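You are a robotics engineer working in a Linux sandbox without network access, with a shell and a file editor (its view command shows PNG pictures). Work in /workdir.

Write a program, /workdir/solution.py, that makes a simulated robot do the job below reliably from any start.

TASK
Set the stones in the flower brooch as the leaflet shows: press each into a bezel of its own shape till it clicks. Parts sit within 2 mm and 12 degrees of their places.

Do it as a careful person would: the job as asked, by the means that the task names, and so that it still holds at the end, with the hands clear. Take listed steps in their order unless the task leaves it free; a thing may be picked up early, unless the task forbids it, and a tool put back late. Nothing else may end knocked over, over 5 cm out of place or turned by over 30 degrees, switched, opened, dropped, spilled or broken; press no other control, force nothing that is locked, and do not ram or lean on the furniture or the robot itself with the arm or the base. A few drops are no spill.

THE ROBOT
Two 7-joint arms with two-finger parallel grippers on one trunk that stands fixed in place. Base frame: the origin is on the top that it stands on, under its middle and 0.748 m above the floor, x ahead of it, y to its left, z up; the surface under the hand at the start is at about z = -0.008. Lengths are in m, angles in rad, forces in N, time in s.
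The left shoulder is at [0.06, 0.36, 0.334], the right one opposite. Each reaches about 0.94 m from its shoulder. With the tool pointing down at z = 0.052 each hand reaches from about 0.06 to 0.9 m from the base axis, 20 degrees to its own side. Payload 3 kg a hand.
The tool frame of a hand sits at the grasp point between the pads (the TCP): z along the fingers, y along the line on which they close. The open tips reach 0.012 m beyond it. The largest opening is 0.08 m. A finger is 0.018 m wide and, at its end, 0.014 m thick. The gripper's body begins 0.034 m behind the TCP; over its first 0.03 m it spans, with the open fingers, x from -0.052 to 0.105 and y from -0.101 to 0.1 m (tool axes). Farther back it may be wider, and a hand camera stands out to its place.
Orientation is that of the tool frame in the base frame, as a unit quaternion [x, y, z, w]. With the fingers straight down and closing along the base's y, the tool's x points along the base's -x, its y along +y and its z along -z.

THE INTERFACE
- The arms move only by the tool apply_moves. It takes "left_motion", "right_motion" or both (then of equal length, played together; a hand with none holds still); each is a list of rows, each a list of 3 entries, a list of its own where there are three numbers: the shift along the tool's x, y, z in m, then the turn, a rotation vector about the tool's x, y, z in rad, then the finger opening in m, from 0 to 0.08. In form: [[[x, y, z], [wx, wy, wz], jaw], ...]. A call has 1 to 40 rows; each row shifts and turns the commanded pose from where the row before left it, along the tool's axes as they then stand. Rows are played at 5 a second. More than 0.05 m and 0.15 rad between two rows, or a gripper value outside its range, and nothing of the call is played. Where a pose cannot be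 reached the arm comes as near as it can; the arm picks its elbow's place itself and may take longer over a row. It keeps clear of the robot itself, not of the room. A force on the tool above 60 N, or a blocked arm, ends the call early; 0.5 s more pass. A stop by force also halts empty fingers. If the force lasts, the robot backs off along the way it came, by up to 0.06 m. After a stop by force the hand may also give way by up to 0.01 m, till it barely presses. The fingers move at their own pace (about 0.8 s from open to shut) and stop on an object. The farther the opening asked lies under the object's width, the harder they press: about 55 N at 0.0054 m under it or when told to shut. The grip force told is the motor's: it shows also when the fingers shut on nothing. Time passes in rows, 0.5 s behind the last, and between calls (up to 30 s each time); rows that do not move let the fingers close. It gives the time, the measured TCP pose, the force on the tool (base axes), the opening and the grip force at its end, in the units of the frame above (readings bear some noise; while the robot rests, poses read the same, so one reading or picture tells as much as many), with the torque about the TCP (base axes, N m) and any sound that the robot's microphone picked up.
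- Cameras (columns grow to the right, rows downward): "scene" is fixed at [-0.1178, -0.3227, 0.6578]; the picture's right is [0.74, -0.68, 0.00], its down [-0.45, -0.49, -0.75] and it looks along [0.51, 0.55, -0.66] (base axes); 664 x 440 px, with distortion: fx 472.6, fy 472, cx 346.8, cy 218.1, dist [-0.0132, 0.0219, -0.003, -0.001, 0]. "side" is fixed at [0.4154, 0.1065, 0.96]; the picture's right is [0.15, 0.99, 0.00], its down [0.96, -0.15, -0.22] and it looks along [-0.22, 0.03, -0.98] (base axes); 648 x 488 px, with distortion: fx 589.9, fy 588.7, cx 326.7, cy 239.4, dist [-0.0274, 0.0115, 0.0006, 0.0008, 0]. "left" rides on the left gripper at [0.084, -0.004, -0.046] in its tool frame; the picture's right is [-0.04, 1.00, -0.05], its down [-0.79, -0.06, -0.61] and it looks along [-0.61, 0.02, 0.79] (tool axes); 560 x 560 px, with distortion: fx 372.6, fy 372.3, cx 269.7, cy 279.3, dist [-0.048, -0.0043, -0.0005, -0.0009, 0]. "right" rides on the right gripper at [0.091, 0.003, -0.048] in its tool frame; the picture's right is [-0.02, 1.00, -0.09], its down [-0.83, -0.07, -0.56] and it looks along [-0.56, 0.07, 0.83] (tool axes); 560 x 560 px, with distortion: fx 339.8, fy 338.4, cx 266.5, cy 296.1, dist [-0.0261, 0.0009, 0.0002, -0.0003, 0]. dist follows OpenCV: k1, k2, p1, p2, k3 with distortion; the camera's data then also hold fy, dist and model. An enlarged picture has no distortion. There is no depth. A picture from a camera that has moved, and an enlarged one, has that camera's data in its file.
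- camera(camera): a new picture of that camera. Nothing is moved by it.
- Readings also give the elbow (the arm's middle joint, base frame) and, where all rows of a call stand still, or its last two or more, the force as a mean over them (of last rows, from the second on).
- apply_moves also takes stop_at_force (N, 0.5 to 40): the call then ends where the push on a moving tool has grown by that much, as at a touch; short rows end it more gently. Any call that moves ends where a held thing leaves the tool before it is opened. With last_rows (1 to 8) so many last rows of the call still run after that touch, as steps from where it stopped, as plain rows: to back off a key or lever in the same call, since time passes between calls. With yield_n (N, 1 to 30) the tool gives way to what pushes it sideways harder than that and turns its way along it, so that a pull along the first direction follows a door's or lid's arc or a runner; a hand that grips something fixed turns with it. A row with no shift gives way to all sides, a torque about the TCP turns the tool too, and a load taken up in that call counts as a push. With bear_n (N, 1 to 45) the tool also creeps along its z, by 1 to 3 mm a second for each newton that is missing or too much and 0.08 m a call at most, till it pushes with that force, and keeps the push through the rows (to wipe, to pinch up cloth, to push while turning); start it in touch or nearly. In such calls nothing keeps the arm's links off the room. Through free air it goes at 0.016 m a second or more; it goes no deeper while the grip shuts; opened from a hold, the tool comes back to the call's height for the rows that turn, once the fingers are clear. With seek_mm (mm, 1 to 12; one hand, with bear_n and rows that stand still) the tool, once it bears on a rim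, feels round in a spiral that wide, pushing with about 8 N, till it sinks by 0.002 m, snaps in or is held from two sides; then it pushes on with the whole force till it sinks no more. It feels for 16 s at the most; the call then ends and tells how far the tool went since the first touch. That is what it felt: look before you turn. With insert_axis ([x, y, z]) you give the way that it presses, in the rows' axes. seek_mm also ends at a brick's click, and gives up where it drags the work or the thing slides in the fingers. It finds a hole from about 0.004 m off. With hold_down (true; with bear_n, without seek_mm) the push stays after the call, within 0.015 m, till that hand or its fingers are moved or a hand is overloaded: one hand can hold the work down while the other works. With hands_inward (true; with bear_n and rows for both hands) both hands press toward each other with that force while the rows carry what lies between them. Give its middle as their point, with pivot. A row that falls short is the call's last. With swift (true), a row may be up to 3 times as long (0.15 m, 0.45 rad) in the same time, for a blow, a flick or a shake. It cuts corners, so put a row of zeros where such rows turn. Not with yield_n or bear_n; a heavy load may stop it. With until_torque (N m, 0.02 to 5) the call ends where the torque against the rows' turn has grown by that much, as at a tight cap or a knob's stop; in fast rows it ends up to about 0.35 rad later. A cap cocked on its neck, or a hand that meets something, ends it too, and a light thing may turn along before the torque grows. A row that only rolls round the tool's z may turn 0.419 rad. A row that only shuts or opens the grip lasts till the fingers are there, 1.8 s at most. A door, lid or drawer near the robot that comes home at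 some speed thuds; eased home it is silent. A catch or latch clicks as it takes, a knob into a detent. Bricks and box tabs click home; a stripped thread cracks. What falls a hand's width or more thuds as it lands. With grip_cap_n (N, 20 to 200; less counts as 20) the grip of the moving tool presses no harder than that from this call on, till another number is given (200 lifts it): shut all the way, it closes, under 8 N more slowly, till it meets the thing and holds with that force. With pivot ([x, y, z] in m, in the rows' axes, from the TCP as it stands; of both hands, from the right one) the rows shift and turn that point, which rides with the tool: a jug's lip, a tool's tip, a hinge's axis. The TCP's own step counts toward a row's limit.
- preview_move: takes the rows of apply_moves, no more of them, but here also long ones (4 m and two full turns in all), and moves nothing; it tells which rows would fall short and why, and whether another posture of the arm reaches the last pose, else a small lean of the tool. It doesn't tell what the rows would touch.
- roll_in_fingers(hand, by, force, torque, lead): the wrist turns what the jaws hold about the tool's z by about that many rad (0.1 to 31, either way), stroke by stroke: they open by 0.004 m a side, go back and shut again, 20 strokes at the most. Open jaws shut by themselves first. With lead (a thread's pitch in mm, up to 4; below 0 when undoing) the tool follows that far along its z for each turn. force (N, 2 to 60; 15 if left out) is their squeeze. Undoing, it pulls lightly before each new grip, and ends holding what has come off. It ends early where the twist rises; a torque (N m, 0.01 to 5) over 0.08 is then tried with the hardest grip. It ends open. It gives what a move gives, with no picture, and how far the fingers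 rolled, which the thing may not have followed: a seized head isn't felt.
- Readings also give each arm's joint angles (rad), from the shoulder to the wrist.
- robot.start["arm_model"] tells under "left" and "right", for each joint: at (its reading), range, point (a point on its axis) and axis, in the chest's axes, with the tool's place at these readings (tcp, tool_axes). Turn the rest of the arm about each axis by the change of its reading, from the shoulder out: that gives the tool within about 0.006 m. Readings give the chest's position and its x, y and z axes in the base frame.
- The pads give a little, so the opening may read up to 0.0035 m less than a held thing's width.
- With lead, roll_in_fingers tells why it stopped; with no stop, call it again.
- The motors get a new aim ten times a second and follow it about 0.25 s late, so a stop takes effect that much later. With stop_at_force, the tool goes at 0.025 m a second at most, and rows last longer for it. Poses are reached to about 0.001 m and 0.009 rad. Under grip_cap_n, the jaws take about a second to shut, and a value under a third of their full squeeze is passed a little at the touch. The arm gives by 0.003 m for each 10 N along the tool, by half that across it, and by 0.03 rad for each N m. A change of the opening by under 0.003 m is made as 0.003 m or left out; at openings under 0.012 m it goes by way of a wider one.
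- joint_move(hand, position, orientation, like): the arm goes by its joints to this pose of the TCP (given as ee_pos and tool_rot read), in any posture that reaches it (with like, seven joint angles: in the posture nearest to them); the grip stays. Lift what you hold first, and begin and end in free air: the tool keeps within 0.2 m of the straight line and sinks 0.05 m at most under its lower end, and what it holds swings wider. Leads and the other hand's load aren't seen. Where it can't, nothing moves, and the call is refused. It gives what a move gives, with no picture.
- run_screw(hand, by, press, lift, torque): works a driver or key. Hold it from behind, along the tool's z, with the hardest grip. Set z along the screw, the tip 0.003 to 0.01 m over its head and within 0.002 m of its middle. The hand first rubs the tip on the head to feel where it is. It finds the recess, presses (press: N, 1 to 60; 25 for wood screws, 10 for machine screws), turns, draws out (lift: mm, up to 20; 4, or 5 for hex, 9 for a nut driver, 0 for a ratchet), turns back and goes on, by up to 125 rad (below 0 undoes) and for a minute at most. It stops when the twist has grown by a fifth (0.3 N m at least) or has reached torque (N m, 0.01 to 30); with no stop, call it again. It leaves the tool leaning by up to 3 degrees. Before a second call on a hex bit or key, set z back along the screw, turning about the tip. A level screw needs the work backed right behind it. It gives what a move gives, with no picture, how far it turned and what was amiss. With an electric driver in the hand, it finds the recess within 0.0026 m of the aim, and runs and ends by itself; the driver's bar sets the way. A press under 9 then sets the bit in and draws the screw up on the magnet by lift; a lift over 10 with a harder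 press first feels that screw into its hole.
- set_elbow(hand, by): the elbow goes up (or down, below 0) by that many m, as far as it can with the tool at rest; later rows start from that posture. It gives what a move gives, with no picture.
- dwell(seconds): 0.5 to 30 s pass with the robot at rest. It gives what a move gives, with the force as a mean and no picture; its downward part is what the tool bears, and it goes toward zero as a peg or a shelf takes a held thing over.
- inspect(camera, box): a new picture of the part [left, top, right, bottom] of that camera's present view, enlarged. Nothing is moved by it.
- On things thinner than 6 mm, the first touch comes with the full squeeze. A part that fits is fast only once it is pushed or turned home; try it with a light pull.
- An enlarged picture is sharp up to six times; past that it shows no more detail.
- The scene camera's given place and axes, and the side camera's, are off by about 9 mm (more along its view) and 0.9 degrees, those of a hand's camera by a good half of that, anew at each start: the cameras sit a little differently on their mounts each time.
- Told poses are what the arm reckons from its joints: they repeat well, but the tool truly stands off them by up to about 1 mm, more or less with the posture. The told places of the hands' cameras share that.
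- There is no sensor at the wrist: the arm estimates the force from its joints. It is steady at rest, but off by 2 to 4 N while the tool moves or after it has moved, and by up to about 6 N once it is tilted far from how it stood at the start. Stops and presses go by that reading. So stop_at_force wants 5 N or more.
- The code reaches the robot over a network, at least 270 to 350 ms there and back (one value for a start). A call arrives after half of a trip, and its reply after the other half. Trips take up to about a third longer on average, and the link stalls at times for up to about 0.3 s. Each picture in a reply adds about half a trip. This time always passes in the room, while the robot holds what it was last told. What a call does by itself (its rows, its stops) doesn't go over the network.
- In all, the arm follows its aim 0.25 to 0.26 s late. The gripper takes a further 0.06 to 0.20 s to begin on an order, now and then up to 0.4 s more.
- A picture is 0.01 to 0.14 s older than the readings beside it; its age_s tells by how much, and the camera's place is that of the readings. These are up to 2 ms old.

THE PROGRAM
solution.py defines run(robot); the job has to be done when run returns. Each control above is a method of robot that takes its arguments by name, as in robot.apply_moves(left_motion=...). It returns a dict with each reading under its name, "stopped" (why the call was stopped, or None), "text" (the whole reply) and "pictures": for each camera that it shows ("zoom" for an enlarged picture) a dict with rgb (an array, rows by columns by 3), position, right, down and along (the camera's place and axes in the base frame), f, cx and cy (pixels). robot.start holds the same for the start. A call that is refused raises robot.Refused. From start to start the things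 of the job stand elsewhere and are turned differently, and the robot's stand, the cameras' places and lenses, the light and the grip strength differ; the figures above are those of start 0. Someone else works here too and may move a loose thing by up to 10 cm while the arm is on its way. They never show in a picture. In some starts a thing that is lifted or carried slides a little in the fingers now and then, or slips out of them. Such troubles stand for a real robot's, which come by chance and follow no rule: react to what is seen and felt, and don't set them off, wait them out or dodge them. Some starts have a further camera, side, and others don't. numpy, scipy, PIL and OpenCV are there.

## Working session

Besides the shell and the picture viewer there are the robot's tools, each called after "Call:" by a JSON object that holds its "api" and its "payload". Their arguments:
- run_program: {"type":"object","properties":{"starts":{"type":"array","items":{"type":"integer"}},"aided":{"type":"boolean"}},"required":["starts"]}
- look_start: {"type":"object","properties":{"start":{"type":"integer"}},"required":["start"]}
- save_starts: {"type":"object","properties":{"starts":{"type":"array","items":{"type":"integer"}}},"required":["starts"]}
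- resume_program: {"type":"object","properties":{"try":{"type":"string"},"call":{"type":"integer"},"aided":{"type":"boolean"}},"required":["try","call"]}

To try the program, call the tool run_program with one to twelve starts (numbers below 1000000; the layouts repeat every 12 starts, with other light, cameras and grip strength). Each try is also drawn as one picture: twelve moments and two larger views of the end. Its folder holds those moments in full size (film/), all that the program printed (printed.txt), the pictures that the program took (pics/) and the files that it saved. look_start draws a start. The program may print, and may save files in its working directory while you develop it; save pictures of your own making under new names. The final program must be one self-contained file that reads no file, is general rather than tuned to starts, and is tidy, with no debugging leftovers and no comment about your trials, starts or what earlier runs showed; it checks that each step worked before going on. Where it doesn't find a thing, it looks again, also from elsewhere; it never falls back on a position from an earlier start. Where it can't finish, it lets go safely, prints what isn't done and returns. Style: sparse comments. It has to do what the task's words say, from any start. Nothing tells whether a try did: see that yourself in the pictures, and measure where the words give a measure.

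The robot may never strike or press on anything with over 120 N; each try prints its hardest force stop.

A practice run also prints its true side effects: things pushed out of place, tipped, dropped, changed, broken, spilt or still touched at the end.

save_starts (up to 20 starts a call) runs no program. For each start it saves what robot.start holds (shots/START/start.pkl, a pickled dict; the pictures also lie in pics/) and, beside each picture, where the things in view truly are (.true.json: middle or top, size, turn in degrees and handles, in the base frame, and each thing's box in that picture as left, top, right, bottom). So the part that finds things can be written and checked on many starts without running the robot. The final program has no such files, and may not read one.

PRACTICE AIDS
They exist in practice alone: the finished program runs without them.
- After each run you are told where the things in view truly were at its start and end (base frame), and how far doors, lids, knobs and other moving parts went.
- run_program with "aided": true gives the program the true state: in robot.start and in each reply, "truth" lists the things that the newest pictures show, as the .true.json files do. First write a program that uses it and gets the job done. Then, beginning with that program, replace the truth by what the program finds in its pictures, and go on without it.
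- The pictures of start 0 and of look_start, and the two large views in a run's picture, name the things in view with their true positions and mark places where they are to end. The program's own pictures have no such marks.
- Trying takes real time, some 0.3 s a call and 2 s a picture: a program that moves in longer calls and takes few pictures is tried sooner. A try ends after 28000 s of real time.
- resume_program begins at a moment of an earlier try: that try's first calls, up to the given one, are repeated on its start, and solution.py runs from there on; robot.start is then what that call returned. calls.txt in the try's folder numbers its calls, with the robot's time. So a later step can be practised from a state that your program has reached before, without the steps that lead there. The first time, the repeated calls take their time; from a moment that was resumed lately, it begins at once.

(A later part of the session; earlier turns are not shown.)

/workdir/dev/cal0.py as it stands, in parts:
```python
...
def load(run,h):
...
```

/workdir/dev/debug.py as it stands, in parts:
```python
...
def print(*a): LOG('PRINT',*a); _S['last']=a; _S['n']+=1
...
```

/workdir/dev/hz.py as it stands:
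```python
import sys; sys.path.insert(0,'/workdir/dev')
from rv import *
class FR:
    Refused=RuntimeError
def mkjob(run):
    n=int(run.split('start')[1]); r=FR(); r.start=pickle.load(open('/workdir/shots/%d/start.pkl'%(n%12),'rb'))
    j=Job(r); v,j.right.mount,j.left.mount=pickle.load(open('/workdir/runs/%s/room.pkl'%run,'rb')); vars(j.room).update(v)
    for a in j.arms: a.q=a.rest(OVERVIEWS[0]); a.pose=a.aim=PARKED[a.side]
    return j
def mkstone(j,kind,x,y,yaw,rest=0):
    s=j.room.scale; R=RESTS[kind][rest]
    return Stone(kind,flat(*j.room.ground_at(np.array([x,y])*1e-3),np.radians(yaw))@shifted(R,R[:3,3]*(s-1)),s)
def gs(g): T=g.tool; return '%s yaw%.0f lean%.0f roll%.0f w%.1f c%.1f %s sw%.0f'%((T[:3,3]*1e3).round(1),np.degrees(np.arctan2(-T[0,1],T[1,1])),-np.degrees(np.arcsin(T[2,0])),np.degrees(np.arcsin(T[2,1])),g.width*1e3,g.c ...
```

```bash
cd /workdir && grep -v -E "^ *[0-9]+ +(rec|block|PUSH True)" runs/038_start50004/log.txt | awk '$1>290' | cut -c1-230 | head -120
```

```text
  294   fit pick v68 petal [353.8 -27.3  10. ] yaw-164 tilt1 q0.86 d(tool) [ 1.5 -0.5 -0. ] | TRUE blue petal stone [351. -28.   9.] -164.0 0
  302 PICKED w 0.0129 short [-0.2  0.  -0.1] q [ 0.85  0.28 -0.    2.56  0.01  0.29 -2.59]
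  305   fit in_fingers v70 petal [300.7 151.   39.3] yaw-157 tilt0 q0.91 d(tool) [-1.7 -0.   0.1] | TRUE blue petal stone [298. 149.  39.] -158.0 1
  305   fit in_fingers v70 petal [300.6 150.9  39.2] yaw-157 tilt0 q0.85 d(tool) [-0.2  0.   0.1] | TRUE blue petal stone [298. 149.  39.] -158.0 1
  326   ident v71 petal [420.4  73.8  -2.5] yaw-165 tilt1 q0.79 | TRUE blue petal stone [418.  73.  -3.] -164.0 0
  326 EXAMINED petal [420.4  73.8  -2.5] yaw-165 tilt1 q0.79
  326 GRASP ('right', '[423.9  74.6   8.5] yaw15 lean-0 roll0', 'w14.7', True, 'c0.0 sw0') cpu0.1
  337   fit pick v73 petal [419.6  73.5  -2.5] yaw-164 tilt1 q0.61 d(tool) [ 0.9 -0.  -0. ] | TRUE blue petal stone [418.  73.  -3.] -164.0 0
  345 PICKED w 0.0129 short [ 0.3  0.  -0.3] q [ 0.71  0.5   0.15  2.15 -0.15  0.49  0.72]
  351   fit in_fingers v75 petal [250.9 148.3  39.2] yaw-14 tilt0 q0.87 d(tool) [-0.5 -0.1  0.1] | TRUE blue petal stone [251. 148.  39.] -14.0 1
  351   fit in_fingers v75 petal [250.6 148.4  39. ] yaw-14 tilt0 q0.84 d(tool) [-0.3  0.   0.2] | TRUE blue petal stone [251. 148.  39.] -14.0 1
  373   ident v76 petal [104.4 241.7  -2.3] yaw-159 tilt0 q0.94 | TRUE blue petal stone [103. 241.  -3.] -159.0 0
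  373 EXAMINED petal [104.4 241.7  -2.3] yaw-159 tilt0 q0.94
  373 GRASP ('right', '[106.2 234.    8.3] yaw111 lean26 roll0', 'w23.1', False, 'c2.1 sw0') cpu0.7
  381   fit pick v78 petal [104.3 241.   -2.7] yaw-160 tilt0 q0.72 d(tool) [0.7 0.3 0.1] | TRUE blue petal stone [103. 241.  -3.] -159.0 0
  386 PRINT petal: the fingers did not close on the stone
  398   ident v79 petal [ 97.7 249.9  -2.2] yaw-179 tilt0 q0.88 | TRUE blue petal stone [ 96. 250.  -3.] -179.0 0
  398 EXAMINED petal [ 97.7 249.9  -2.2] yaw-179 tilt0 q0.88
  398 GRASP None cpu10.8
  426 SHOVED petal [ 97.7 249.9  -2.2] yaw-179 tilt0 q0.88 [ 94.4 231.9  64.6] yaw95 lean28 roll0 [369.7 730.2 429.7] yaw50 lean0 roll-0
  437   ident v81 petal [ 71.7 243.4  -2.4] yaw178 tilt1 q0.90 | TRUE blue petal stone [ 70. 243.  -3.] 178.0 0
  437 EXAMINED petal [ 71.7 243.4  -2.4] yaw178 tilt1 q0.90
  437 GRASP None cpu12.9
  437 PRINT petal: the stone can't be taken where it lies
  454   REFUSED left [ 0.48  0.8   1.08  2.16 -1.01  0.84  0.79] [-0.8  -0.25 -0.07  2.09 -0.02  1.3   0.01] [ 0.35 -0.54 -1.    2.07 -0.45  1.4   0.37] [370. 730. 430.] it found no way there; nothing
  466   ident v83 petal [ 72.  243.3  -2.4] yaw178 tilt0 q0.90 | TRUE blue petal stone [ 70. 243.  -3.] 178.0 0
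  466 EXAMINED petal [ 72.  243.3  -2.4] yaw178 tilt0 q0.90
  466 GRASP None cpu13.3
  466 PRINT petal: the stone can't be taken where it lies
  489   route right 3 0.3
  495   ident v85 petal [ 71.8 243.3  -2.3] yaw178 tilt0 q0.91 | TRUE blue petal stone [ 70. 243.  -3.] 178.0 0
  495 EXAMINED petal [ 71.8 243.3  -2.3] yaw178 tilt0 q0.91
  495 GRASP None cpu12.9
  495 PRINT petal: the stone can't be taken where it lies
  514   REFUSED left [ 0.72  0.56  0.78  2.19 -0.67  0.64  0.11] [-0.95 -0.25  0.07  2.09  0.02  1.3  -0.01] [ 0.39 -0.57 -1.03  2.06 -0.49  1.42  0.39] [370. 730. 430.] it found no way there; nothing
  524   ident v87 petal [ 71.9 243.5  -2.4] yaw178 tilt0 q0.91 | TRUE blue petal stone [ 70. 243.  -3.] 178.0 0
  524 EXAMINED petal [ 71.9 243.5  -2.4] yaw178 tilt0 q0.91
  524 GRASP None cpu12.8
  524 PRINT petal: the stone can't be taken where it lies
  547   ident v89 petal [ 72.1 243.4  -2.2] yaw178 tilt0 q0.92 | TRUE blue petal stone [ 70. 243.  -3.] 178.0 0
  547 EXAMINED petal [ 72.1 243.4  -2.2] yaw178 tilt0 q0.92
  547 GRASP None cpu12.8
  547 PRINT petal: the stone can't be taken where it lies
  571   ident v91 petal [ 71.9 243.3  -2.2] yaw178 tilt0 q0.94 | TRUE blue petal stone [ 70. 243.  -3.] 178.0 0
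  571 EXAMINED petal [ 71.9 243.3  -2.2] yaw178 tilt0 q0.94
  571 GRASP None cpu12.6
  571 PRINT petal: the stone can't be taken where it lies
  599   ident v93 petal [ 71.8 243.   -2.3] yaw178 tilt0 q0.91 | TRUE blue petal stone [ 70. 243.  -3.] 178.0 0
  599 EXAMINED petal [ 71.8 243.   -2.3] yaw178 tilt0 q0.91
  599 GRASP None cpu12.2
  599 PRINT petal: the stone can't be taken where it lies
  599   route right 3 0.1
  620   route right 3 0.6
  628   ident v95 petal [ 71.8 243.2  -2.3] yaw178 tilt1 q0.92 | TRUE blue petal stone [ 70. 243.  -3.] 178.0 0
  628 EXAMINED petal [ 71.8 243.2  -2.3] yaw178 tilt1 q0.92
  628 GRASP None cpu12.5
  628 PRINT petal: the stone can't be taken where it lies
  628   route right 3 0.4
  655   ident v97 petal [ 71.9 243.4  -2.3] yaw178 tilt0 q0.87 | TRUE blue petal stone [ 70. 243.  -3.] 178.0 0
  655 EXAMINED petal [ 71.9 243.4  -2.3] yaw178 tilt0 q0.87
  655 GRASP None cpu12.2
  655 PRINT petal: the stone can't be taken where it lies
  672   REFUSED left [ 0.6   0.64  0.92  2.19 -0.82  0.7   0.52] [-0.79 -0.25 -0.08  2.09 -0.02  1.3   0.01] [ 0.25 -0.47 -0.94  2.07 -0.38  1.37  0.31] [370. 730. 430.] it found no way there; nothing
  684   ident v99 petal [ 71.8 243.4  -2.6] yaw178 tilt1 q0.88 | TRUE blue petal stone [ 70. 243.  -3.] 178.0 0
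  684 EXAMINED petal [ 71.8 243.4  -2.6] yaw178 tilt1 q0.88
  684 GRASP None cpu13.4
  684 PRINT petal: the stone can't be taken where it lies
  706   route right 4 0.3
  714   ident v101 petal [ 71.7 243.2  -2.3] yaw178 tilt0 q0.88 | TRUE blue petal stone [ 70. 243.  -3.] 178.0 0
  714 EXAMINED petal [ 71.7 243.2  -2.3] yaw178 tilt0 q0.88
  714 GRASP None cpu13.5
  714 PRINT petal: the stone can't be taken where it lies
  736   route right 3 0.2
  743   ident v103 petal [ 71.7 243.3  -2.3] yaw178 tilt0 q0.93 | TRUE blue petal stone [ 70. 243.  -3.] 178.0 0
  743 EXAMINED petal [ 71.7 243.3  -2.3] yaw178 tilt0 q0.93
  743 GRASP None cpu13.6
  743 PRINT petal: the stone can't be taken where it lies
  768   ident v105 petal [ 71.9 243.2  -2.4] yaw178 tilt0 q0.92 | TRUE blue petal stone [ 70. 243.  -3.] 178.0 0
  768 EXAMINED petal [ 71.9 243.2  -2.4] yaw178 tilt0 q0.92
  768 GRASP None cpu14.0
  768 PRINT petal: the stone can't be taken where it lies
  790   REFUSED left [ 0.48  0.81  1.09  2.16 -1.03  0.85  0.84] [-0.8  -0.25 -0.07  2.09 -0.02  1.29  0.01] [ 0.35 -0.54 -1.    2.07 -0.45  1.4   0.37] [370. 730. 430.] it found no way there; nothing
  803   ident v107 petal [ 72.  243.5  -2.7] yaw178 tilt0 q0.92 | TRUE blue petal stone [ 70. 243.  -3.] 178.0 0
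  803 EXAMINED petal [ 72.  243.5  -2.7] yaw178 tilt0 q0.92
  803 GRASP None cpu13.2
  803 PRINT petal: the stone can't be taken where it lies
  826   ident v109 petal [ 71.7 243.6  -2.4] yaw178 tilt0 q0.90 | TRUE blue petal stone [ 70. 243.  -3.] 178.0 0
  826 EXAMINED petal [ 71.7 243.6  -2.4] yaw178 tilt0 q0.90
  826 GRASP None cpu13.9
  826 PRINT petal: the stone can't be taken where it lies
  846   REFUSED left [ 1.32  0.43  0.15  2.17 -0.12  0.55 -0.78] [ 0.36 -0.55 -1.01  2.07 -0.47  1.41  0.38] [-0.97 -0.25  0.09  2.09  0.02  1.3  -0.02] [370. 730. 430.] it found no way there; nothing
  859   ident v111 petal [ 72.  243.1  -2.3] yaw178 tilt0 q0.94 | TRUE blue petal stone [ 70. 243.  -3.] 178.0 0
  859 EXAMINED petal [ 72.  243.1  -2.3] yaw178 tilt0 q0.94
  859 GRASP None cpu13.9
  859 PRINT petal: the stone can't be taken where it lies
  886   ident v113 petal [ 72.2 243.3  -2.2] yaw178 tilt0 q0.92 | TRUE blue petal stone [ 70. 243.  -3.] 178.0 0
  886 EXAMINED petal [ 72.2 243.3  -2.2] yaw178 tilt0 q0.92
  886 GRASP None cpu14.5
  886 PRINT petal: the stone can't be taken where it lies
  912   ident v115 petal [ 71.8 243.2  -2.3] yaw178 tilt1 q0.90 | TRUE blue petal stone [ 70. 243.  -3.] 178.0 0
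  912 EXAMINED petal [ 71.8 243.2  -2.3] yaw178 tilt1 q0.90
  912 GRASP None cpu14.3
  912 PRINT petal: the stone can't be taken where it lies
  912   route right 3 0.1
  941   ident v117 petal [ 71.9 243.5  -2.1] yaw178 tilt0 q0.97 | TRUE blue petal stone [ 70. 243.  -3.] 178.0 0
  941 EXAMINED petal [ 71.9 243.5  -2.1] yaw178 tilt0 q0.97
  941 GRASP None cpu14.7
  941 PRINT petal: the stone can't be taken where it lies
  967   ident v119 petal [ 72.1 243.1  -2. ] yaw178 tilt0 q0.91 | TRUE blue petal stone [ 70. 243.  -3.] 178.0 0
  967 EXAMINED petal [ 72.1 243.1  -2. ] yaw178 tilt0 q0.91
  967 GRASP None cpu14.9
  967 PRINT petal: the stone can't be taken where it lies
  990   REFUSED left [ 0.54  0.7   0.99  2.17 -0.91  0.76  0.57] [-0.95 -0.25  0.07  2.09  0.02  1.29 -0.02] [ 0.25 -0.47 -0.94  2.07 -0.38  1.37  0.31] [370. 730. 430.] it found no way there; nothing
 1002   ident v121 petal [ 71.8 243.3  -2.5] yaw178 tilt1 q0.91 | TRUE blue petal stone [ 70. 243.  -3.] 178.0 0
 1002 EXAMINED petal [ 71.8 243.3  -2.5] yaw178 tilt1 q0.91
 1002 GRASP None cpu13.5
 1002 PRINT petal: the stone can't be taken where it lies
 1020   REFUSED left [ 0.95  0.48  0.4   1.97 -0.27  0.74 -1.59] [ 0.27 -0.48 -0.96  2.07 -0.4   1.38  0.32] [-0.97 -0.25  0.09  2.09  0.02  1.3  -0.02] [370. 730. 430.] it found no way there; nothing
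 1032   ident v123 petal [ 71.9 243.4  -2.5] yaw178 tilt0 q0.94 | TRUE blue petal stone [ 70. 243.  -3.] 178.0 0
 1032 EXAMINED petal [ 71.9 243.4  -2.5] yaw178 tilt0 q0.94
```

```bash
cd /workdir && grep -v -E "^ *[0-9]+ +(rec|block|PUSH True)" runs/038_start61013/log.txt | grep -n -i -B1 -A8 "EXAMINED leaf" | cut -c1-230 | head -60
```

```text
90-  586   ident v93 leaf [482.8 426.1  16.5] yaw17 tilt0 q0.96 | TRUE green leaf stone [483. 426.  17.] -163.0 0
91:  586 EXAMINED leaf [482.8 426.1  16.5] yaw17 tilt0 q0.96
92-  586 GRASP ('left', '[482.8 426.1  27.9] yaw17 lean-0 roll-0', 'w11.8', True, 'c0.0 sw0') cpu0.3
93-  594   fit pick v95 leaf [482.3 425.9  16.4] yaw17 tilt0 q0.95 d(tool) [ 0.5 -0.   0.1] | TRUE green leaf stone [483. 426.  17.] -163.0 0
94-  600 PICKED w 0.0102 short [0.1 0.  0.4] q [-0.27  0.23  0.1   2.63 -0.06  0.29  0.18]
95-  604   fit in_fingers v97 leaf [356.7 257.4  44.8] yaw-53 tilt0 q1.00 d(tool) [-0.2  0.   0.1] | TRUE green leaf stone [357. 257.  45.] 127.0 1
96-  604   fit in_fingers v97 leaf [356.8 257.3  44.6] yaw-53 tilt0 q1.00 d(tool) [-0.2  0.   0.1] | TRUE green leaf stone [357. 257.  45.] 127.0 1
97-  630   ident v98 leaf [164.  237.2   4.1] yaw45 tilt0 q0.83 | TRUE green leaf stone [165. 237.   5.] 45.0 0
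98:  630 EXAMINED leaf [164.  237.2   4.1] yaw45 tilt0 q0.83
99-  630 GRASP ('right', '[164.5 236.8  15.5] yaw135 lean10 roll0', 'w24.2', False, 'c0.4 sw0') cpu0.3
100-  637   fit pick v100 leaf [164.2 237.2   4.3] yaw45 tilt0 q0.65 d(tool) [ 0.1 -0.1 -0.2] | TRUE green leaf stone [165. 237.   5.] 45.0 0
101-  644 PICKED w 0.0224 short [-0.8  0.  -0.5] q [ 1.17  0.56  0.21  2.07  0.09  0.42 -1.09]
102-  644 SETDOWN [380.6 138.4  27.3] yaw-0 lean10 roll0 leaf [381.9 138.4  16.5] yaw-90 tilt0 q0.00
103-  665   ident v101 leaf [382.7 138.   16.3] yaw22 tilt0 q0.99 | TRUE green leaf stone [383. 138.  17.] 22.0 0
104:  665 EXAMINED leaf [382.7 138.   16.3] yaw22 tilt0 q0.99
105-  665 GRASP ('right', '[382.7 138.   27.7] yaw-158 lean-0 roll0', 'w11.8', True, 'c0.0 sw0') cpu0.1
106-  672   fit pick v103 leaf [383.  138.2  16.2] yaw22 tilt0 q1.00 d(tool) [ 0.3 -0.1  0. ] | TRUE green leaf stone [383. 138.  17.] 22.0 0
107-  679 PICKED w 0.0102 short [0.5 0.  0.6] q [ 0.94  0.55  0.06  2.05 -0.06  0.56 -2.49]
108-  682   fit in_fingers v105 leaf [322.9 265.5  44.1] yaw27 tilt1 q0.78 d(tool) [-0.2 -0.  -0. ] | TRUE green leaf stone [323. 265.  45.] 27.0 1
109-  682   fit in_fingers v105 leaf [323.  265.6  44.1] yaw27 tilt1 q0.78 d(tool) [ 0.1 -0.  -0.1] | TRUE green leaf stone [323. 265.  45.] 27.0 1
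110-  706   ident v106 bud [255.  385.2   4. ] yaw18 tilt0 q0.91 | TRUE pink bud stone [256. 385.   5.] 168.0 0
111-  706 EXAMINED bud [255.  385.2   4. ] yaw18 tilt0 q0.91
112-  706 GRASP ('right', '[256.4 384.9  15.5] yaw168 lean20 roll-0', 'w12.6', False, 'c0.5 sw0') cpu2.5
```

```bash
cd /workdir; cat src/20_shapes.py; cat dev/e7.py | head -70; cat dev/cover.py; cat dev/rv.py | head -30
```

```text
# ---------------------------------------------------------------- the kit's shapes (at scale 1)

def mirrored(half):
    half = np.array(half, float) * MM
    return np.vstack([half, (half[1:-1] * [1, -1])[::-1]])


def ngon(n, radius):
    a = np.arange(n) * 2 * np.pi / n
    return radius * np.column_stack([np.cos(a), np.sin(a)])


def outward(outline):
    return unit(np.roll(outline, -1, 0) - outline)[:, ::-1] * [1, -1]


def grown(outline, by):
    n = outward(outline)
    m = np.roll(n, 1, 0)
    return outline + by * (n + m) / (1 + (n * m).sum(1))[:, None]


OUTLINE = {
    "pearl": ngon(32, 7.5 * MM),
    "petal": mirrored([(11.12, 0), (4.6, 4.6), (-2.36, 7.09), (-6.84, 6.88), (-9.95, 4.44), (-11.12, 0)]),
    "leaf": mirrored([(12.5, 0), (7.97, 4.02), (2.79, 6.11), (-2.79, 6.11), (-7.97, 4.02), (-12.5, 0)]),
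    "bud": ngon(12, 6.5 * MM),
}


def solid(kind):
    o = OUTLINE[kind]
    rings = [(grown(o, -0.5 * MM), 0), (o, 0.55)]
    if kind == "pearl":
        rings += [(o * np.cos(a), 6.75 + 6.25 * np.sin(a)) for a in np.linspace(0, 1.4, 8)]
    else:
        c = o.mean(0)
        rings += [(o, 7.35), (c + 0.795 * ((o + np.roll(o, -1, 0)) / 2 - c), 9.3), (c + 0.53 * (o - c), 10.3)]
    return np.vstack([at_height(ring, z * MM) for ring, z in rings])


SOLID = {kind: solid(kind) for kind in OUTLINE}
MIDDLE = {"pearl": (0, 0, 5.6 * MM), "petal": (-1.2 * MM, 0, 4.6 * MM), "leaf": (0, 0, 4.6 * MM), "bud": (0, 0, 4.6 * MM)}


def resting(kind, tilt, side=0):
    """Pose, over the spot under its middle, of a stone that is tipped by tilt toward its direction side (degrees)."""
    T = frame(w=(0, np.radians(tilt), 0)) @ flat(0, 0, 0, -np.radians(side))
    return shifted(T, -np.append(carry(T, MIDDLE[kind])[:2], carry(T, SOLID[kind])[:, 2].min()))


RESTS = {kind: [resting(kind, *way) for way in [(0,), (180,), *ways]] for kind, ways in {
    "pearl": [(95,), (120,), (145,), (166,)],
    "petal": [(90, 70), (90, -70), (90, 93), (90, -93)],
    "leaf": [(90, 90)],
    "bud": [(90, 15)]}.items()}
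SYMMETRY = {"pearl": 24, "petal": 1, "leaf": 2, "bud": 12}
TUMBLED = {kind: [resting(kind, tilt, side) for tilt in (15, 35, 55, 75, 105, 125, 145, 165)
                  for side in range(0, 360 // SYMMETRY[kind], 60 if tilt in (15, 165) else 30)] for kind in RESTS}

# In the leaflet's order: kind, x, y and turn, in the frame of the top of the block that carries the brooch.
BEZELS = ([("pearl", -24 * MM, 0, 0)]
          + [("petal", (-24 - 25.1 * np.cos(a)) * MM, -25.1 * np.sin(a) * MM, a) for a in np.radians([0, 72, 144, 216, 288])]
          + [("leaf", 31 * MM, side * 17.5 * MM, side * np.radians(50)) for side in (1, -1)]
          + [("bud", 56 * MM, side * 13 * MM, 0) for side in (1, -1)])
FLOOR, RIM = 2.0 * MM, 4.5 * MM
BLOCK, BOARD = rectangle(0.16, 0.1), rectangle(0.39, 0.2) + (0, 0.02)
MAT_DEPTH, TABLE_DEPTH = 13.5 * MM, 25.5 * MM
BROOCH = mirrored([(65, 0), (62, 20), (38, 30), (-35, 38), (-62, 6), (-63, 0)])
def run(robot):
    L=Arm(robot,'left'); R=Arm(robot,'right'); L.other=R; R.other=L
    for a,p in {L:(.38,.62,.38),R:(.35,0,.3)}.items():
        a.go(flat(*a.cmd[:2,3],.38)@DOWN); a.go(flat(*p)@DOWN)
    R.go(R.cmd,.02)
    def jm(T,tag):
        Q=R.chain.postures(T); q=Q[(R.chain.strain(Q)+.1*((Q-R.q)**2).sum(1)).argmin()]; t=R.o['t']; dq=abs(q-R.q).max()
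        try: R.o=robot.joint_move(hand='right',position=T[:3,3].tolist(),orientation=Rot.from_matrix(T[:3,:3]).as_quat().tolist(),like=q.tolist()); R.cmd=T; print(tag,'ok',round(dq,2),round(R.o['t']-t,1),((R.pose-T)[:3,3]*1e3).round(1),R.ex(R.o))
        except robot.Refused as e: print(tag,e)
    for h in(100,40,20,10,5,2,-2): jm(flat(.15,.06,.004+h*MM)@DOWN,'table%d'%h)
    jm(flat(.15,.06,.06)@DOWN,'up'); jm(flat(.28,.11,.05,1)@DOWN,'block'); jm(flat(.4,.33,.05,-1)@DOWN,'far'); jm(flat(.28,.11,.05,1)@DOWN,'block'); jm(flat(.25,-.15,.05,1)@DOWN,'near'); jm(flat(.4,.33,.05,-1)@DOWN,'far')
    for x in(.45,.49,.51,.52,.53,.535): jm(flat(x,.14,.11)@DOWN,'leaflet%.3f'%x)
exec(open('/workdir/dev/hz.py').read())
run=sys.argv[1]; j=mkjob(run); room=j.room; rng=np.random.default_rng(0); rest=int(sys.argv[2]) if len(sys.argv)>2 else 0
for x in range(540,-70,-30):
    line=''
    for y in range(660,-310,-30):
        st=mkstone(j,'petal',x,y,rng.uniform(0,360),rest); P=st.middle
        if gap_to_any(room.tall+room.other_kit,P-.012*UP)<.012 or np.hypot(P[0]-.06,abs(P[1])-.36)<.09 or (P[0]<.06 and abs(abs(P[1])-.36)<.1): line+='#'; continue
        try:
            a,T=j.viewpoint(st,[]); v=FR(); v.eye=(T@a.mount)[:3,3]; j.viewpoint(st,[v])
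        except Setback: line+='V'; continue
        a,g=j.choose_grasp(st,True)
        line+='G' if not g else ('.r' if a is j.right else ',l')[not g.square]
    print('%4d'%x,line,flush=True)
import sys,pickle,glob,time
for f in sorted(glob.glob('/workdir/src/*.py')): exec(compile(open(f).read(),f,'exec'))
np.set_printoptions(precision=2,suppress=True,linewidth=220)
_C={}
def recs(run):
    if run not in _C: _C.clear(); _C[run]=pickle.load(open('/workdir/runs/%s/views.pkl'%run,'rb'))
    return _C[run]
def getv(run,n):
    r=recs(run)[n]; rgb=cv2.imdecode(r['jpg'],1)
    v=View(dict(rgb=rgb,f=r['f'][0],fy=r['f'][1],cx=r['c'][0],cy=r['c'][1]),r['tool'],r['mount'],r['jaw'])
    v.clear=np.unpackbits(r['clear'])[:rgb.shape[0]*rgb.shape[1]].reshape(rgb.shape[:2]); v.r=r; v.n=n; return v
def dots(im,uv,col=(255,0,0)):
    for p in uv: cv2.circle(im,tuple(np.clip(p*16,-1e5,1e5).astype(int)),14,col,-1,cv2.LINE_AA,4)
    return im
def sdraw(im,v,st,col=(255,0,0),step=.0012):
    T=inv(v.cam)@st.pose; return dots(im,v.pixels(carry(T,st.silhouette(T,v,step)[0])),col)
def txt(im,s,y=14,sc=.45): cv2.putText(im,s,(2,y),0,sc,(0,0,0),3); cv2.putText(im,s,(2,y),0,sc,(255,255,255),1); return im
def kind_of(t): return [k for k in OUTLINE if k in t['name']][0]
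def tstones(tr): return [t for t in tr if 'stone' in t['name'] or 'brooch pearl' in t['name']]
def show(ims,cols=4,size=320,labels=None,out='/workdir/tmp/a.png'):
    ims=[cv2.resize(i,(size,size*i.shape[0]//i.shape[1]),interpolation=cv2.INTER_AREA) for i in ims]
    if labels: [txt(i,str(l)) for i,l in zip(ims,labels)]
    while len(ims)%cols: ims.append(0*ims[0])
    cv2.imwrite(out,np.vstack([np.hstack(ims[i:i+cols]) for i in range(0,len(ims),cols)])[...,::-1])
if __name__=='__main__':
    ns=[int(a) for a in sys.argv[2:]]; show([getv(sys.argv[1],n).rgb for n in ns],min(4,len(ns)),320 if len(ns)>3 else 420,ns)
```

```bash
cd /workdir && sed -n 30,98p src/10_core.py; sed -n 1,75p src/40_stones.py; cat dev/inj.py; nproc
```

```text
def frame(p=(0, 0, 0), w=(0, 0, 0)):
    T = np.eye(4)
    T[:3, :3] = cv2.Rodrigues(np.array(w, float))[0]
    T[:3, 3] = p
    return T


def flat(x, y, z, yaw=0.0):
    return frame((x, y, z), (0, 0, yaw))


def inv(T):
    S = np.eye(4)
    S[:3, :3] = T[:3, :3].T
    S[:3, 3] = -T[:3, 3] @ T[:3, :3]
    return S


def carry(T, P):
    return np.asarray(P, float) @ T[:3, :3].T + T[:3, 3]


def shifted(T, d):
    S = T.copy()
    S[:3, 3] += d
    return S


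def rotvec(T):
    return Rot.from_matrix(T[:3, :3]).as_rotvec()


def yaw_of(T):
    return np.arctan2(T[1, 0], T[0, 0])


def apart(p, q):
    return np.linalg.norm(p[:2] - q[:2])


def at_height(xy, z):
    return np.column_stack([xy, np.full(len(xy), z)])


def along_edges(A, B, step, trim=0.0):
    """Points spread along the segments A-B, and the segments' directions at them."""
    A, B = np.asarray(A, float), np.asarray(B, float)
    n = np.maximum(1, np.round(np.linalg.norm(B - A, axis=1) / step)).astype(int)
    i = np.repeat(np.arange(len(A)), n)
    t = trim + (1 - 2 * trim) * np.concatenate([(np.arange(k) + 0.5) / k for k in n])
    return A[i] + (B - A)[i] * t[:, None], unit(B - A)[i]


def along_loop(P, step, trim=0.0):
    return along_edges(P, np.roll(P, -1, 0), step, trim)


def rectangle(length, width):
    return np.array([[1, 1], [-1, 1], [-1, -1], [1, -1]]) * [length / 2, width / 2]


def crossing(p, u, q, v):
    """Where the rays from p along u and from q along v come nearest, and by how much they miss."""
    n = np.cross(u, v)
    t = dot(np.cross(q - p, v), n) / (dot(n, n) + 1e-12)
    miss = dot(q - p, unit(n))
    return p + t[..., None] * u + miss[..., None] / 2 * unit(n), np.abs(miss)


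# ---------------------------------------------------------------- seeing stones

PLAUSIBLE, SURE, CHECKED = 0.4, 0.58, 1.1


class Stone:
    def __init__(self, kind, pose, scale, tries=0):
        self.kind, self.pose, self.scale, self.tries = kind, pose, scale, tries
        self.quality = self.trust = 0.0

    @cached_property
    def middle(self):
        return carry(self.pose, np.multiply(MIDDLE[self.kind], self.scale))

    @cached_property
    def corners(self):
        return carry(self.pose, SOLID[self.kind] * self.scale)

    @cached_property
    def footprint(self):
        return prism(np.eye(4), grown(hull_of(self.corners), 1.5 * MM), self.corners[:, 2].max())

    @property
    def bottom(self):
        return self.corners[:, 2].min()

    @property
    def tilt(self):
        return np.arccos(np.clip(self.pose[2, 2], -1, 1))

    @property
    def merit(self):
        """The quality of the fit, marked down for a stone on its side, which any corner resembles."""
        return self.quality - 0.04 * (self.tilt > 0.1) - 0.13 * (np.sin(self.tilt) > 0.1)

    def within(self, T):
        return Stone(self.kind, T @ self.pose, self.scale, self.tries)

    def moved(self, shift, turn=(0, 0, 0)):
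        return self.within(frame(self.middle + shift, turn) @ frame(-self.middle))

    def silhouette(self, T, view, step=0.6 * MM):
        P = SOLID[self.kind] * self.scale
        hull = cv2.convexHull(view.pixels(carry(T, P)).astype(np.float32), returnPoints=False)[:, 0]
        A, B = P[hull], P[np.roll(hull, -1)]
        if self.kind == "pearl" and unit(T[:3, 3]) @ T[:3, 2] > 0.25:
            base = np.arange(len(OUTLINE["pearl"]))
            inner = base[~np.isin(base, hull) & ~np.isin(base + len(base), hull)]
            A, B = np.vstack([A, P[inner]]), np.vstack([B, P[(inner + 1) % len(base)]])
        return along_edges(A, B, step)

    def match(self, views, matchers):
        """How well the silhouette fits nearby, and where the stone's middle is then."""
        middle, scores, rays = self.middle, [], []
        for view, matcher in zip(views, matchers):
            T = inv(view.cam) @ shifted(self.pose, middle - self.middle)
            score, shift = matcher.best(*view.edges(T, *self.silhouette(T, view, MM)))
            middle = view.on_plane(view.project(middle) + shift, middle[2])
            scores.append(score)
            rays += [view.eye, unit(middle - view.eye)]
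        return np.mean(scores), crossing(*rays)[0] if len(views) == 2 else middle

    def fitted(self, views, sigma, reach, axes=np.eye(3)):
        """The stone moved so that its silhouette lies on the views' edges; sigma is its freedom along and about axes."""
        def at(x):
            return self.moved(axes @ x[:3], axes @ x[3:6])

        def place(x, view):
            return inv(view.cam) @ shifted(at(x).pose, x[6:] * (views.index(view) - (len(views) - 1) / 2))

        reach *= views[0].px_per_m(self.middle)
        reaches = ([reach] if reach > 20 else []) + list(np.geomspace(np.clip(reach, 3, 9), 2, 4))
        x, share = fit_edges(views, self.silhouette, place, list(sigma) + [0.5 * MM] * 3, reaches)

_pick=Job.pick
def _pick2(j,arm,stone,g):
    n=len(j.room.seated); d={0:2.2,2:1.8,5:2.0,6:1.8,7:2.2,8:1.8,9:2.2}.get(n,0)
    if g.square and d and n not in _S.setdefault('done',[]):
        _S['done'].append(n); LOG('INJECT deep',d); g=g._replace(tool=shifted(g.tool,-d*MM*UP))
        _pick(j,arm,stone,g); t=j.held.tries; j.held=j.held.within(frame((0,0,.8*d*MM))); j.held.tries=t
    else: _pick(j,arm,stone,g)
Job.pick=_pick2
2
```

```bash
cd /workdir && grep -l preview dev/*.py; for f in $(grep -l preview dev/*.py); do echo "== $f"; cat $f | cut -c1-260 | head -40; done; ls runs | sed 's/_start.*//' | uniq -c | tr '\n' ' '; grep -l "preview" runs/*/calls.txt
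```

```text
dev/e1.py
== dev/e1.py
def run(robot):
    g = Rig(robot)
    T = robot.start['truth']
    print(type(T), str(T)[:300])
    o = robot.inspect(camera='scene', box=[330, 40, 570, 280]); print(o['text']); print({k: (v if k != 'rgb' else v.shape) for k, v in o['pictures']['zoom'].items()})
    o = g.go('right', [0.35, -0.30, 0.33], DOWN); print(o['text'])
    g.go('left', [0.38, 0.36, 0.33], DOWN)
    B = np.array([0.278, 0.115, 0.02])
    p, R = g.campose('left', B + [0, 0, 0.36], B, -np.pi / 2)
    o = robot.preview_move(left_motion=g.rows('left', p, R, 0.08)); print(o.keys(), o['text'])
    g.go('left', p, R)
    pic = g.shot('left', 'top')
    g.zoom_at('left', pic, B, 0.08, 'brooch')
    for P in ([0.349, 0.188, 0.009], [0.418, 0.073, -0.003], [0.356, 0.083, 0.009], [0.218, 0.045, 0.009], [0.215, 0.204, 0.011], [0.107, -0.045, -0.003]):
        g.zoom_at('left', pic, P, 0.02, 'stone')
    for P in ([0.278, 0.14, 0.02], [0.349, 0.188, 0.009], [0.356, 0.083, 0.009], [0.218, 0.045, 0.009], [0.215, 0.204, 0.011]):
        o = g.go('left', np.array(P) + [0, 0.0, 0.04], rz(-np.pi / 2) @ DOWN, 0.05)
        pic = g.shot('left', 'near')
        g.zoom_at('left', pic, P, 0.02 if P[2] < 0.02 else 0.045, 'nearz')
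    g.go('left', [0.28, 0.15, 0.15], rz(-np.pi / 2) @ DOWN, 0.0)
    pic = g.shot('left', 'shut')
    pic = g.shot('scene', 'sc')
    g.zoom_at('scene', pic, [0.28, 0.15, 0.15], 0.05)
    g.save()
      1 002       1 003       1 004       1 005       1 006       2 007       4 008       8 009       1 010       1 011       1 012       1 013      12 014       2 015      10 016       1 017       1 018       6 019       4 020       6 021       4 022       4 023       2 024       1 025      12 026      12 027       2 028       6 029       4 030       2 031      12 032       1 033       2 034       3 035      12 036      12 037       2 038 runs/003_start0/calls.txt
runs/017_start2/calls.txt
runs/018_start2/calls.txt
```

```bash
cd /workdir && for r in 017_start2 018_start2; do ls runs/$r; awk '/^def run\(/{n=NR} {a[NR]=$0} END{for(i=n;i<=NR;i++)print a[i]}' runs/$r/solution.py | cut -c1-300; head -c 1500 runs/$r/printed.txt; done; cat dev/h1.py | cut -c1-250 | head -40
```

```text
calls.txt
film
film.png
jumps.pkl
log.txt
pics
printed.txt
room.pkl
solution.py
views.pkl
def run(robot):
    global _F
    _F=open('log.txt','w')
    try: _run(_R(robot))
    finally:
        _pk.dump(_V,open('views.pkl','wb')); _pk.dump(({k:v for k,v in robot.start.items() if k!='pictures'},_J),open('jumps.pkl','wb')); _print(_S.get('last'),'prints',_S['n'],'views',len(_V),'cpu',round(_tm.process_time()))

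def _run(robot):
    job=Job(robot); job.prepare(); room=job.room; D=[]
    for arm,c,az,dyaw in [(job.right,(.06,.36),-70,0),(job.right,(.06,.36),-40,0),(job.right,(.06,.36),-5,0),(job.right,(.06,.36),-40,90),(job.right,(.06,.36),-40,180),(job.right,(0,0),37,0),(job.right,(0,0),0,0),(job.right,(0,0),37,90),(job.left,(0,0),37,0),(job.left,(0,0),70,0),(job.left,(.06,.36)
        u=np.array([np.cos(np.radians(az)),np.sin(np.radians(az)),0]); r0=.3 if (arm is job.left and c[1]) else .23
        T=flat(*(np.r_[c,.07]+r0*u),np.radians(az+180+dyaw))@DOWN
        try:
            arm.travel(T); arm.grip(0.02)
        except Setback as e: print(e); continue
        rows=[[[0,0,.02],[0,0,0],.02]]*3+[[(-.005*u@T[:3,:3]).tolist(),[0,0,0],.02]]*34
        o=robot.preview_move(**{arm.side+'_motion':rows})
        LOG('PV',arm.side,c,az,dyaw,r0,arm.q,o['text'][:900])
    job.finish()
('not set: pearl, petal, petal, petal, petal, petal, leaf, leaf, bud, bud',) prints 4 views 13 cpu 4
calls.txt
film
film.png
jumps.pkl
log.txt
pics
printed.txt
pv.pkl
room.pkl
solution.py
views.pkl
def run(robot):
    global _F
    _F=open('log.txt','w')
    try: _run(_R(robot))
    finally:
        _pk.dump(_V,open('views.pkl','wb')); _pk.dump(({k:v for k,v in robot.start.items() if k!='pictures'},_J),open('jumps.pkl','wb')); _print(_S.get('last'),'prints',_S['n'],'views',len(_V),'cpu',round(_tm.process_time()))

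def _run(robot):
    import re
    job=Job(robot); job.prepare(); room=job.room; D=[]; rng=np.random.default_rng(1)
    for arm,c,az,n in [(job.right,(.06,.36),-55,150),(job.right,(.06,.36),-15,60),(job.right,(0,0),10,110),(job.right,(0,0),45,60)]:
        u=np.array([np.cos(np.radians(az)),np.sin(np.radians(az)),0]); r0=.24 if c[1] else .2
        arm.travel(flat(*(np.r_[c,.1]+.26*u),np.radians(az+180))@DOWN); arm.grip(0.02)
        for k in range(n):
            dyaw=rng.uniform(-180,180); lean=rng.uniform(-53,33); z=rng.choice([.01,.01,.04,.07,.15]); a=np.radians(az+rng.uniform(-20,20)); u=np.array([np.cos(a),np.sin(a),0])
            if np.cos(np.radians(dyaw))*lean<0 and k%3: dyaw=wrap(dyaw+180,360)
            T=flat(*(np.r_[c,z]+r0*u),a+np.radians(180+dyaw))@DOWN@frame(w=(0,-np.radians(lean),0))
            X=inv(arm.aim)@T
            rows=[[X[:3,3].tolist(),rotvec(X).tolist(),.02]]+[[(-.005*u@T[:3,:3]).tolist(),[0,0,0],.02]]*39
            try: o=robot.preview_move(**{arm.side+'_motion':rows})
            except robot.Refused as e: print(e); continue
            D.append(dict(c=c,u=u,T=T,dyaw=dyaw,lean=lean,text=o['text'],qo=arm.other.q,q=arm.q))
    _pk.dump(D,open('pv.pkl','wb')); job.finish()
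('not set: pearl, petal, petal, petal, petal, petal, leaf, leaf, bud, bud',) prints 1 views 13 cpu 4
exec(open('/workdir/dev/lib.py').read())
V,M=load('011_start0','right'); v=V[0]; x=np.load('tmp/cal0.npy'); v.cam=v.tool@M@frame(x[:3],x[3:6]); T=v.o['lp']; im=cv2.resize(v.rgb,None,fx=1.6,fy=1.6)
for X in np.arange(-.06,.121,.02):
    for Z in np.arange(-.14,.021,.02):
        p=v.project(carry(T,[X,0,Z]))*1.6; cv2.circle(im,tuple(p.astype(int)),2,(255,0,0) if abs(X)>1e-6 and abs(Z)>1e-6 else (0,0,255),-1)
print(carry(inv(T),v.eye)); mont([im],'tmp/a.png',1,896)
for s in range(20):
    st=pickle.load(open(f'shots/{s}/start.pkl','rb'))
    for h in('left','right'):
        m=inv(toolT(st,h))@camT(st['pictures'][h]); print((m[:3,3]*1e3).round(),round(np.degrees(np.arctan2(-m[0,2],m[2,2]))),round(st['pictures'][h]['f']),end=' | ')
    if s%2: print()
```

```bash
cd /workdir && grep -A6 PV runs/017_start2/log.txt | cut -c1-520; python - <<'EOF'
import pickle
D=pickle.load(open('/workdir/runs/018_start2/pv.pkl','rb'))
print(len(D)); 
for d in D[:3]: print(d['text'][:700]); print()
EOF
```

```text
   50 PV right (0.06, 0.36) -70 0 0.23 [ 1.2   0.39  0.19  2.35 -0.18  0.41 -0.37] right hand would fall short: row 19, 20, 21, 22, 23, 24, 25, 26, 27, 28, 29, 30, 31, 32, 33, 34, 35, 36, 37 (row 19: the arm would meet the robot's body; short by 0.005 m and 0.0 rad; no clear posture reaches the last pose from here)
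   52 PV right (0.06, 0.36) -40 0 0.23 [ 1.11  0.57  0.15  2.02 -0.15  0.58 -1.07] right hand would fall short: row 19, 20, 21, 22, 23, 24, 25, 26, 27, 28, 29, 30, 31, 32, 33, 34, 35, 36, 37 (row 19: the arm would meet the robot's body; short by 0.005 m and 0.0 rad; no clear posture reaches the last pose from here)
   52   route right 3 0.0
   56 PV right (0.06, 0.36) -5 0 0.23 [ 0.76  1.09  0.72  1.31 -0.75  1.02 -1.45] right hand would fall short: row 19, 20, 21, 22, 23, 24, 25, 26, 27, 28, 29, 30, 31, 32, 33, 34, 35, 36, 37 (row 19: the arm would meet the robot's body; short by 0.004 m and 0.0 rad; no clear posture reaches the last pose from here)
   60 PV right (0.06, 0.36) -40 90 0.23 [ 1.05  0.57  0.21  2.02 -0.21  0.57 -2.61] right hand would fall short: row 9, 10, 11, 12, 13, 14, 15, 16, 17, 18, 19, 20, 21, 22, 23, 24, 25, 26, 27, 28, 29, 30, 31, 32, 33, 34, 35, 36, 37 (row 9: the arm would meet the robot's body; short by 0.005 m and 0.0 rad; no clear posture reaches the last pose from here)
   68 PV right (0.06, 0.36) -40 180 0.23 [ 1.61  0.59 -0.33  2.02  0.33  0.59  1.75] right hand would fall short: row 7, 8, 9, 10, 11, 12, 13, 14, 15, 16, 17, 18, 19, 20, 21, 22, 23, 24, 25, 26, 27, 28, 29, 30, 31, 32, 33, 34, 35, 36, 37 (row 7: the arm would meet the robot's body; short by 0.004 m and 0.0 rad; no clear posture reaches the last pose from here)
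   76 PV right (0, 0) 37 0 0.23 [ 1.43  0.39 -0.09  2.34  0.09  0.41 -2.52] right hand would fall short: row 33, 34, 35, 36, 37 (row 33: the arm would meet the robot's body; short by 0.005 m and 0.0 rad; no clear posture reaches the last pose from here; it does with the tool turned by [-0.314, 0.419, 0.0] rad about the base axes)
   78 PV right (0, 0) 0 0 0.23 [ 1.19  0.18 -0.05  2.72  0.04  0.24 -2.04] right hand would fall short: row 33, 34, 35, 36, 37 (row 33: the arm would meet the robot's body; short by 0.005 m and 0.0 rad; no clear posture reaches the last pose from here; it does with the tool turned by [0.0, 0.524, 0.0] rad about the base axes)
   85 PV right (0, 0) 37 90 0.23 [ 2.09  0.52 -0.69  2.3   0.69  0.53  1.77] right hand would fall short: row 19, 20, 21, 22, 23, 24, 25, 26, 27, 28, 29, 30, 31, 32, 33, 34, 35, 36, 37 (row 19: the arm would meet the robot's body; short by 0.004 m and 0.0 rad; no clear posture reaches the last pose from here)
   90   route left 3 0.7
  101 PV left (0, 0) 37 0 0.23 [ 1.8   0.31 -0.95  2.72 -2.3  -0.35  0.71] left hand would fall short: row 33, 34, 35, 36, 37 (row 33: the arm would meet the robot's body; short by 0.005 m and 0.0 rad; no clear posture reaches the last pose from here; it does with the tool turned by [-0.314, 0.419, 0.0] rad about the base axes)
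  101 PRINT a pose is out of reach
  105   REFUSED left [ 0.13 -0.39  0.13  2.22  0.05  1.31 -0.05] [ 0.72  0.17 -0.32  2.71 -2.69 -0.29  0.36] [-1.61  0.28  1.31  2.92 -1.09  0.3  -2.39] [360. 360.  70.] it found no way there; nothing
  105   REFUSED left [ 0.13 -0.39  0.13  2.22  0.05  1.31 -0.05] [ 0.72  0.17 -0.32  2.71 -2.69 -0.29  0.36] [-1.52  0.17  1.27  2.95 -0.89  0.22 -2.53] [360. 360.  70.] it found no way there; nothing
  105   REFUSED left [ 0.13 -0.39  0.13  2.22  0.05  1.31 -0.05] [ 0.72  0.17 -0.32  2.71 -2.69 -0.29  0.36] [-1.9  -0.42  1.78  2.85 -1.8  -0.46 -1.23] [328. 316.  81.] it found no way there; nothing
  105   REFUSED left [ 0.13 -0.39  0.13  2.22  0.05  1.31 -0.05] [ 0.72  0.17 -0.32  2.71 -2.69 -0.29  0.36] [-1.88 -0.3   1.8   2.84 -1.92 -0.37 -1.04] [322. 298.  86.] it found no way there; nothing
  105 PRINT a pose is out of reach
380
right hand would fall short: row 24, 25, 26, 27, 28, 29, 30, 31, 32, 33, 34, 35, 36, 37, 38, 39, 40 (row 24: the arm would meet the robot's body; short by 0.004 m and 0.0 rad; no clear posture reaches the last pose from here)

right hand would fall short: row 12, 13, 14, 15, 16, 17, 18, 19, 20, 21, 22, 23, 24, 25, 26, 27, 28, 29, 30, 31, 32, 33, 34, 35, 36, 37, 38, 39, 40 (row 12: the arm would meet the robot's body; short by 0.006 m and 0.0 rad; no clear posture reaches the last pose from here)

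right hand would fall short: row 13, 14, 15, 16, 17, 18, 19, 20, 21, 22, 23, 24, 25, 26, 27, 28, 29, 30, 31, 32, 33, 34, 35, 36, 37, 38, 39, 40 (row 13: the arm would meet the robot's body; short by 0.006 m and 0.0 rad; no clear posture reaches the last pose from here)
```

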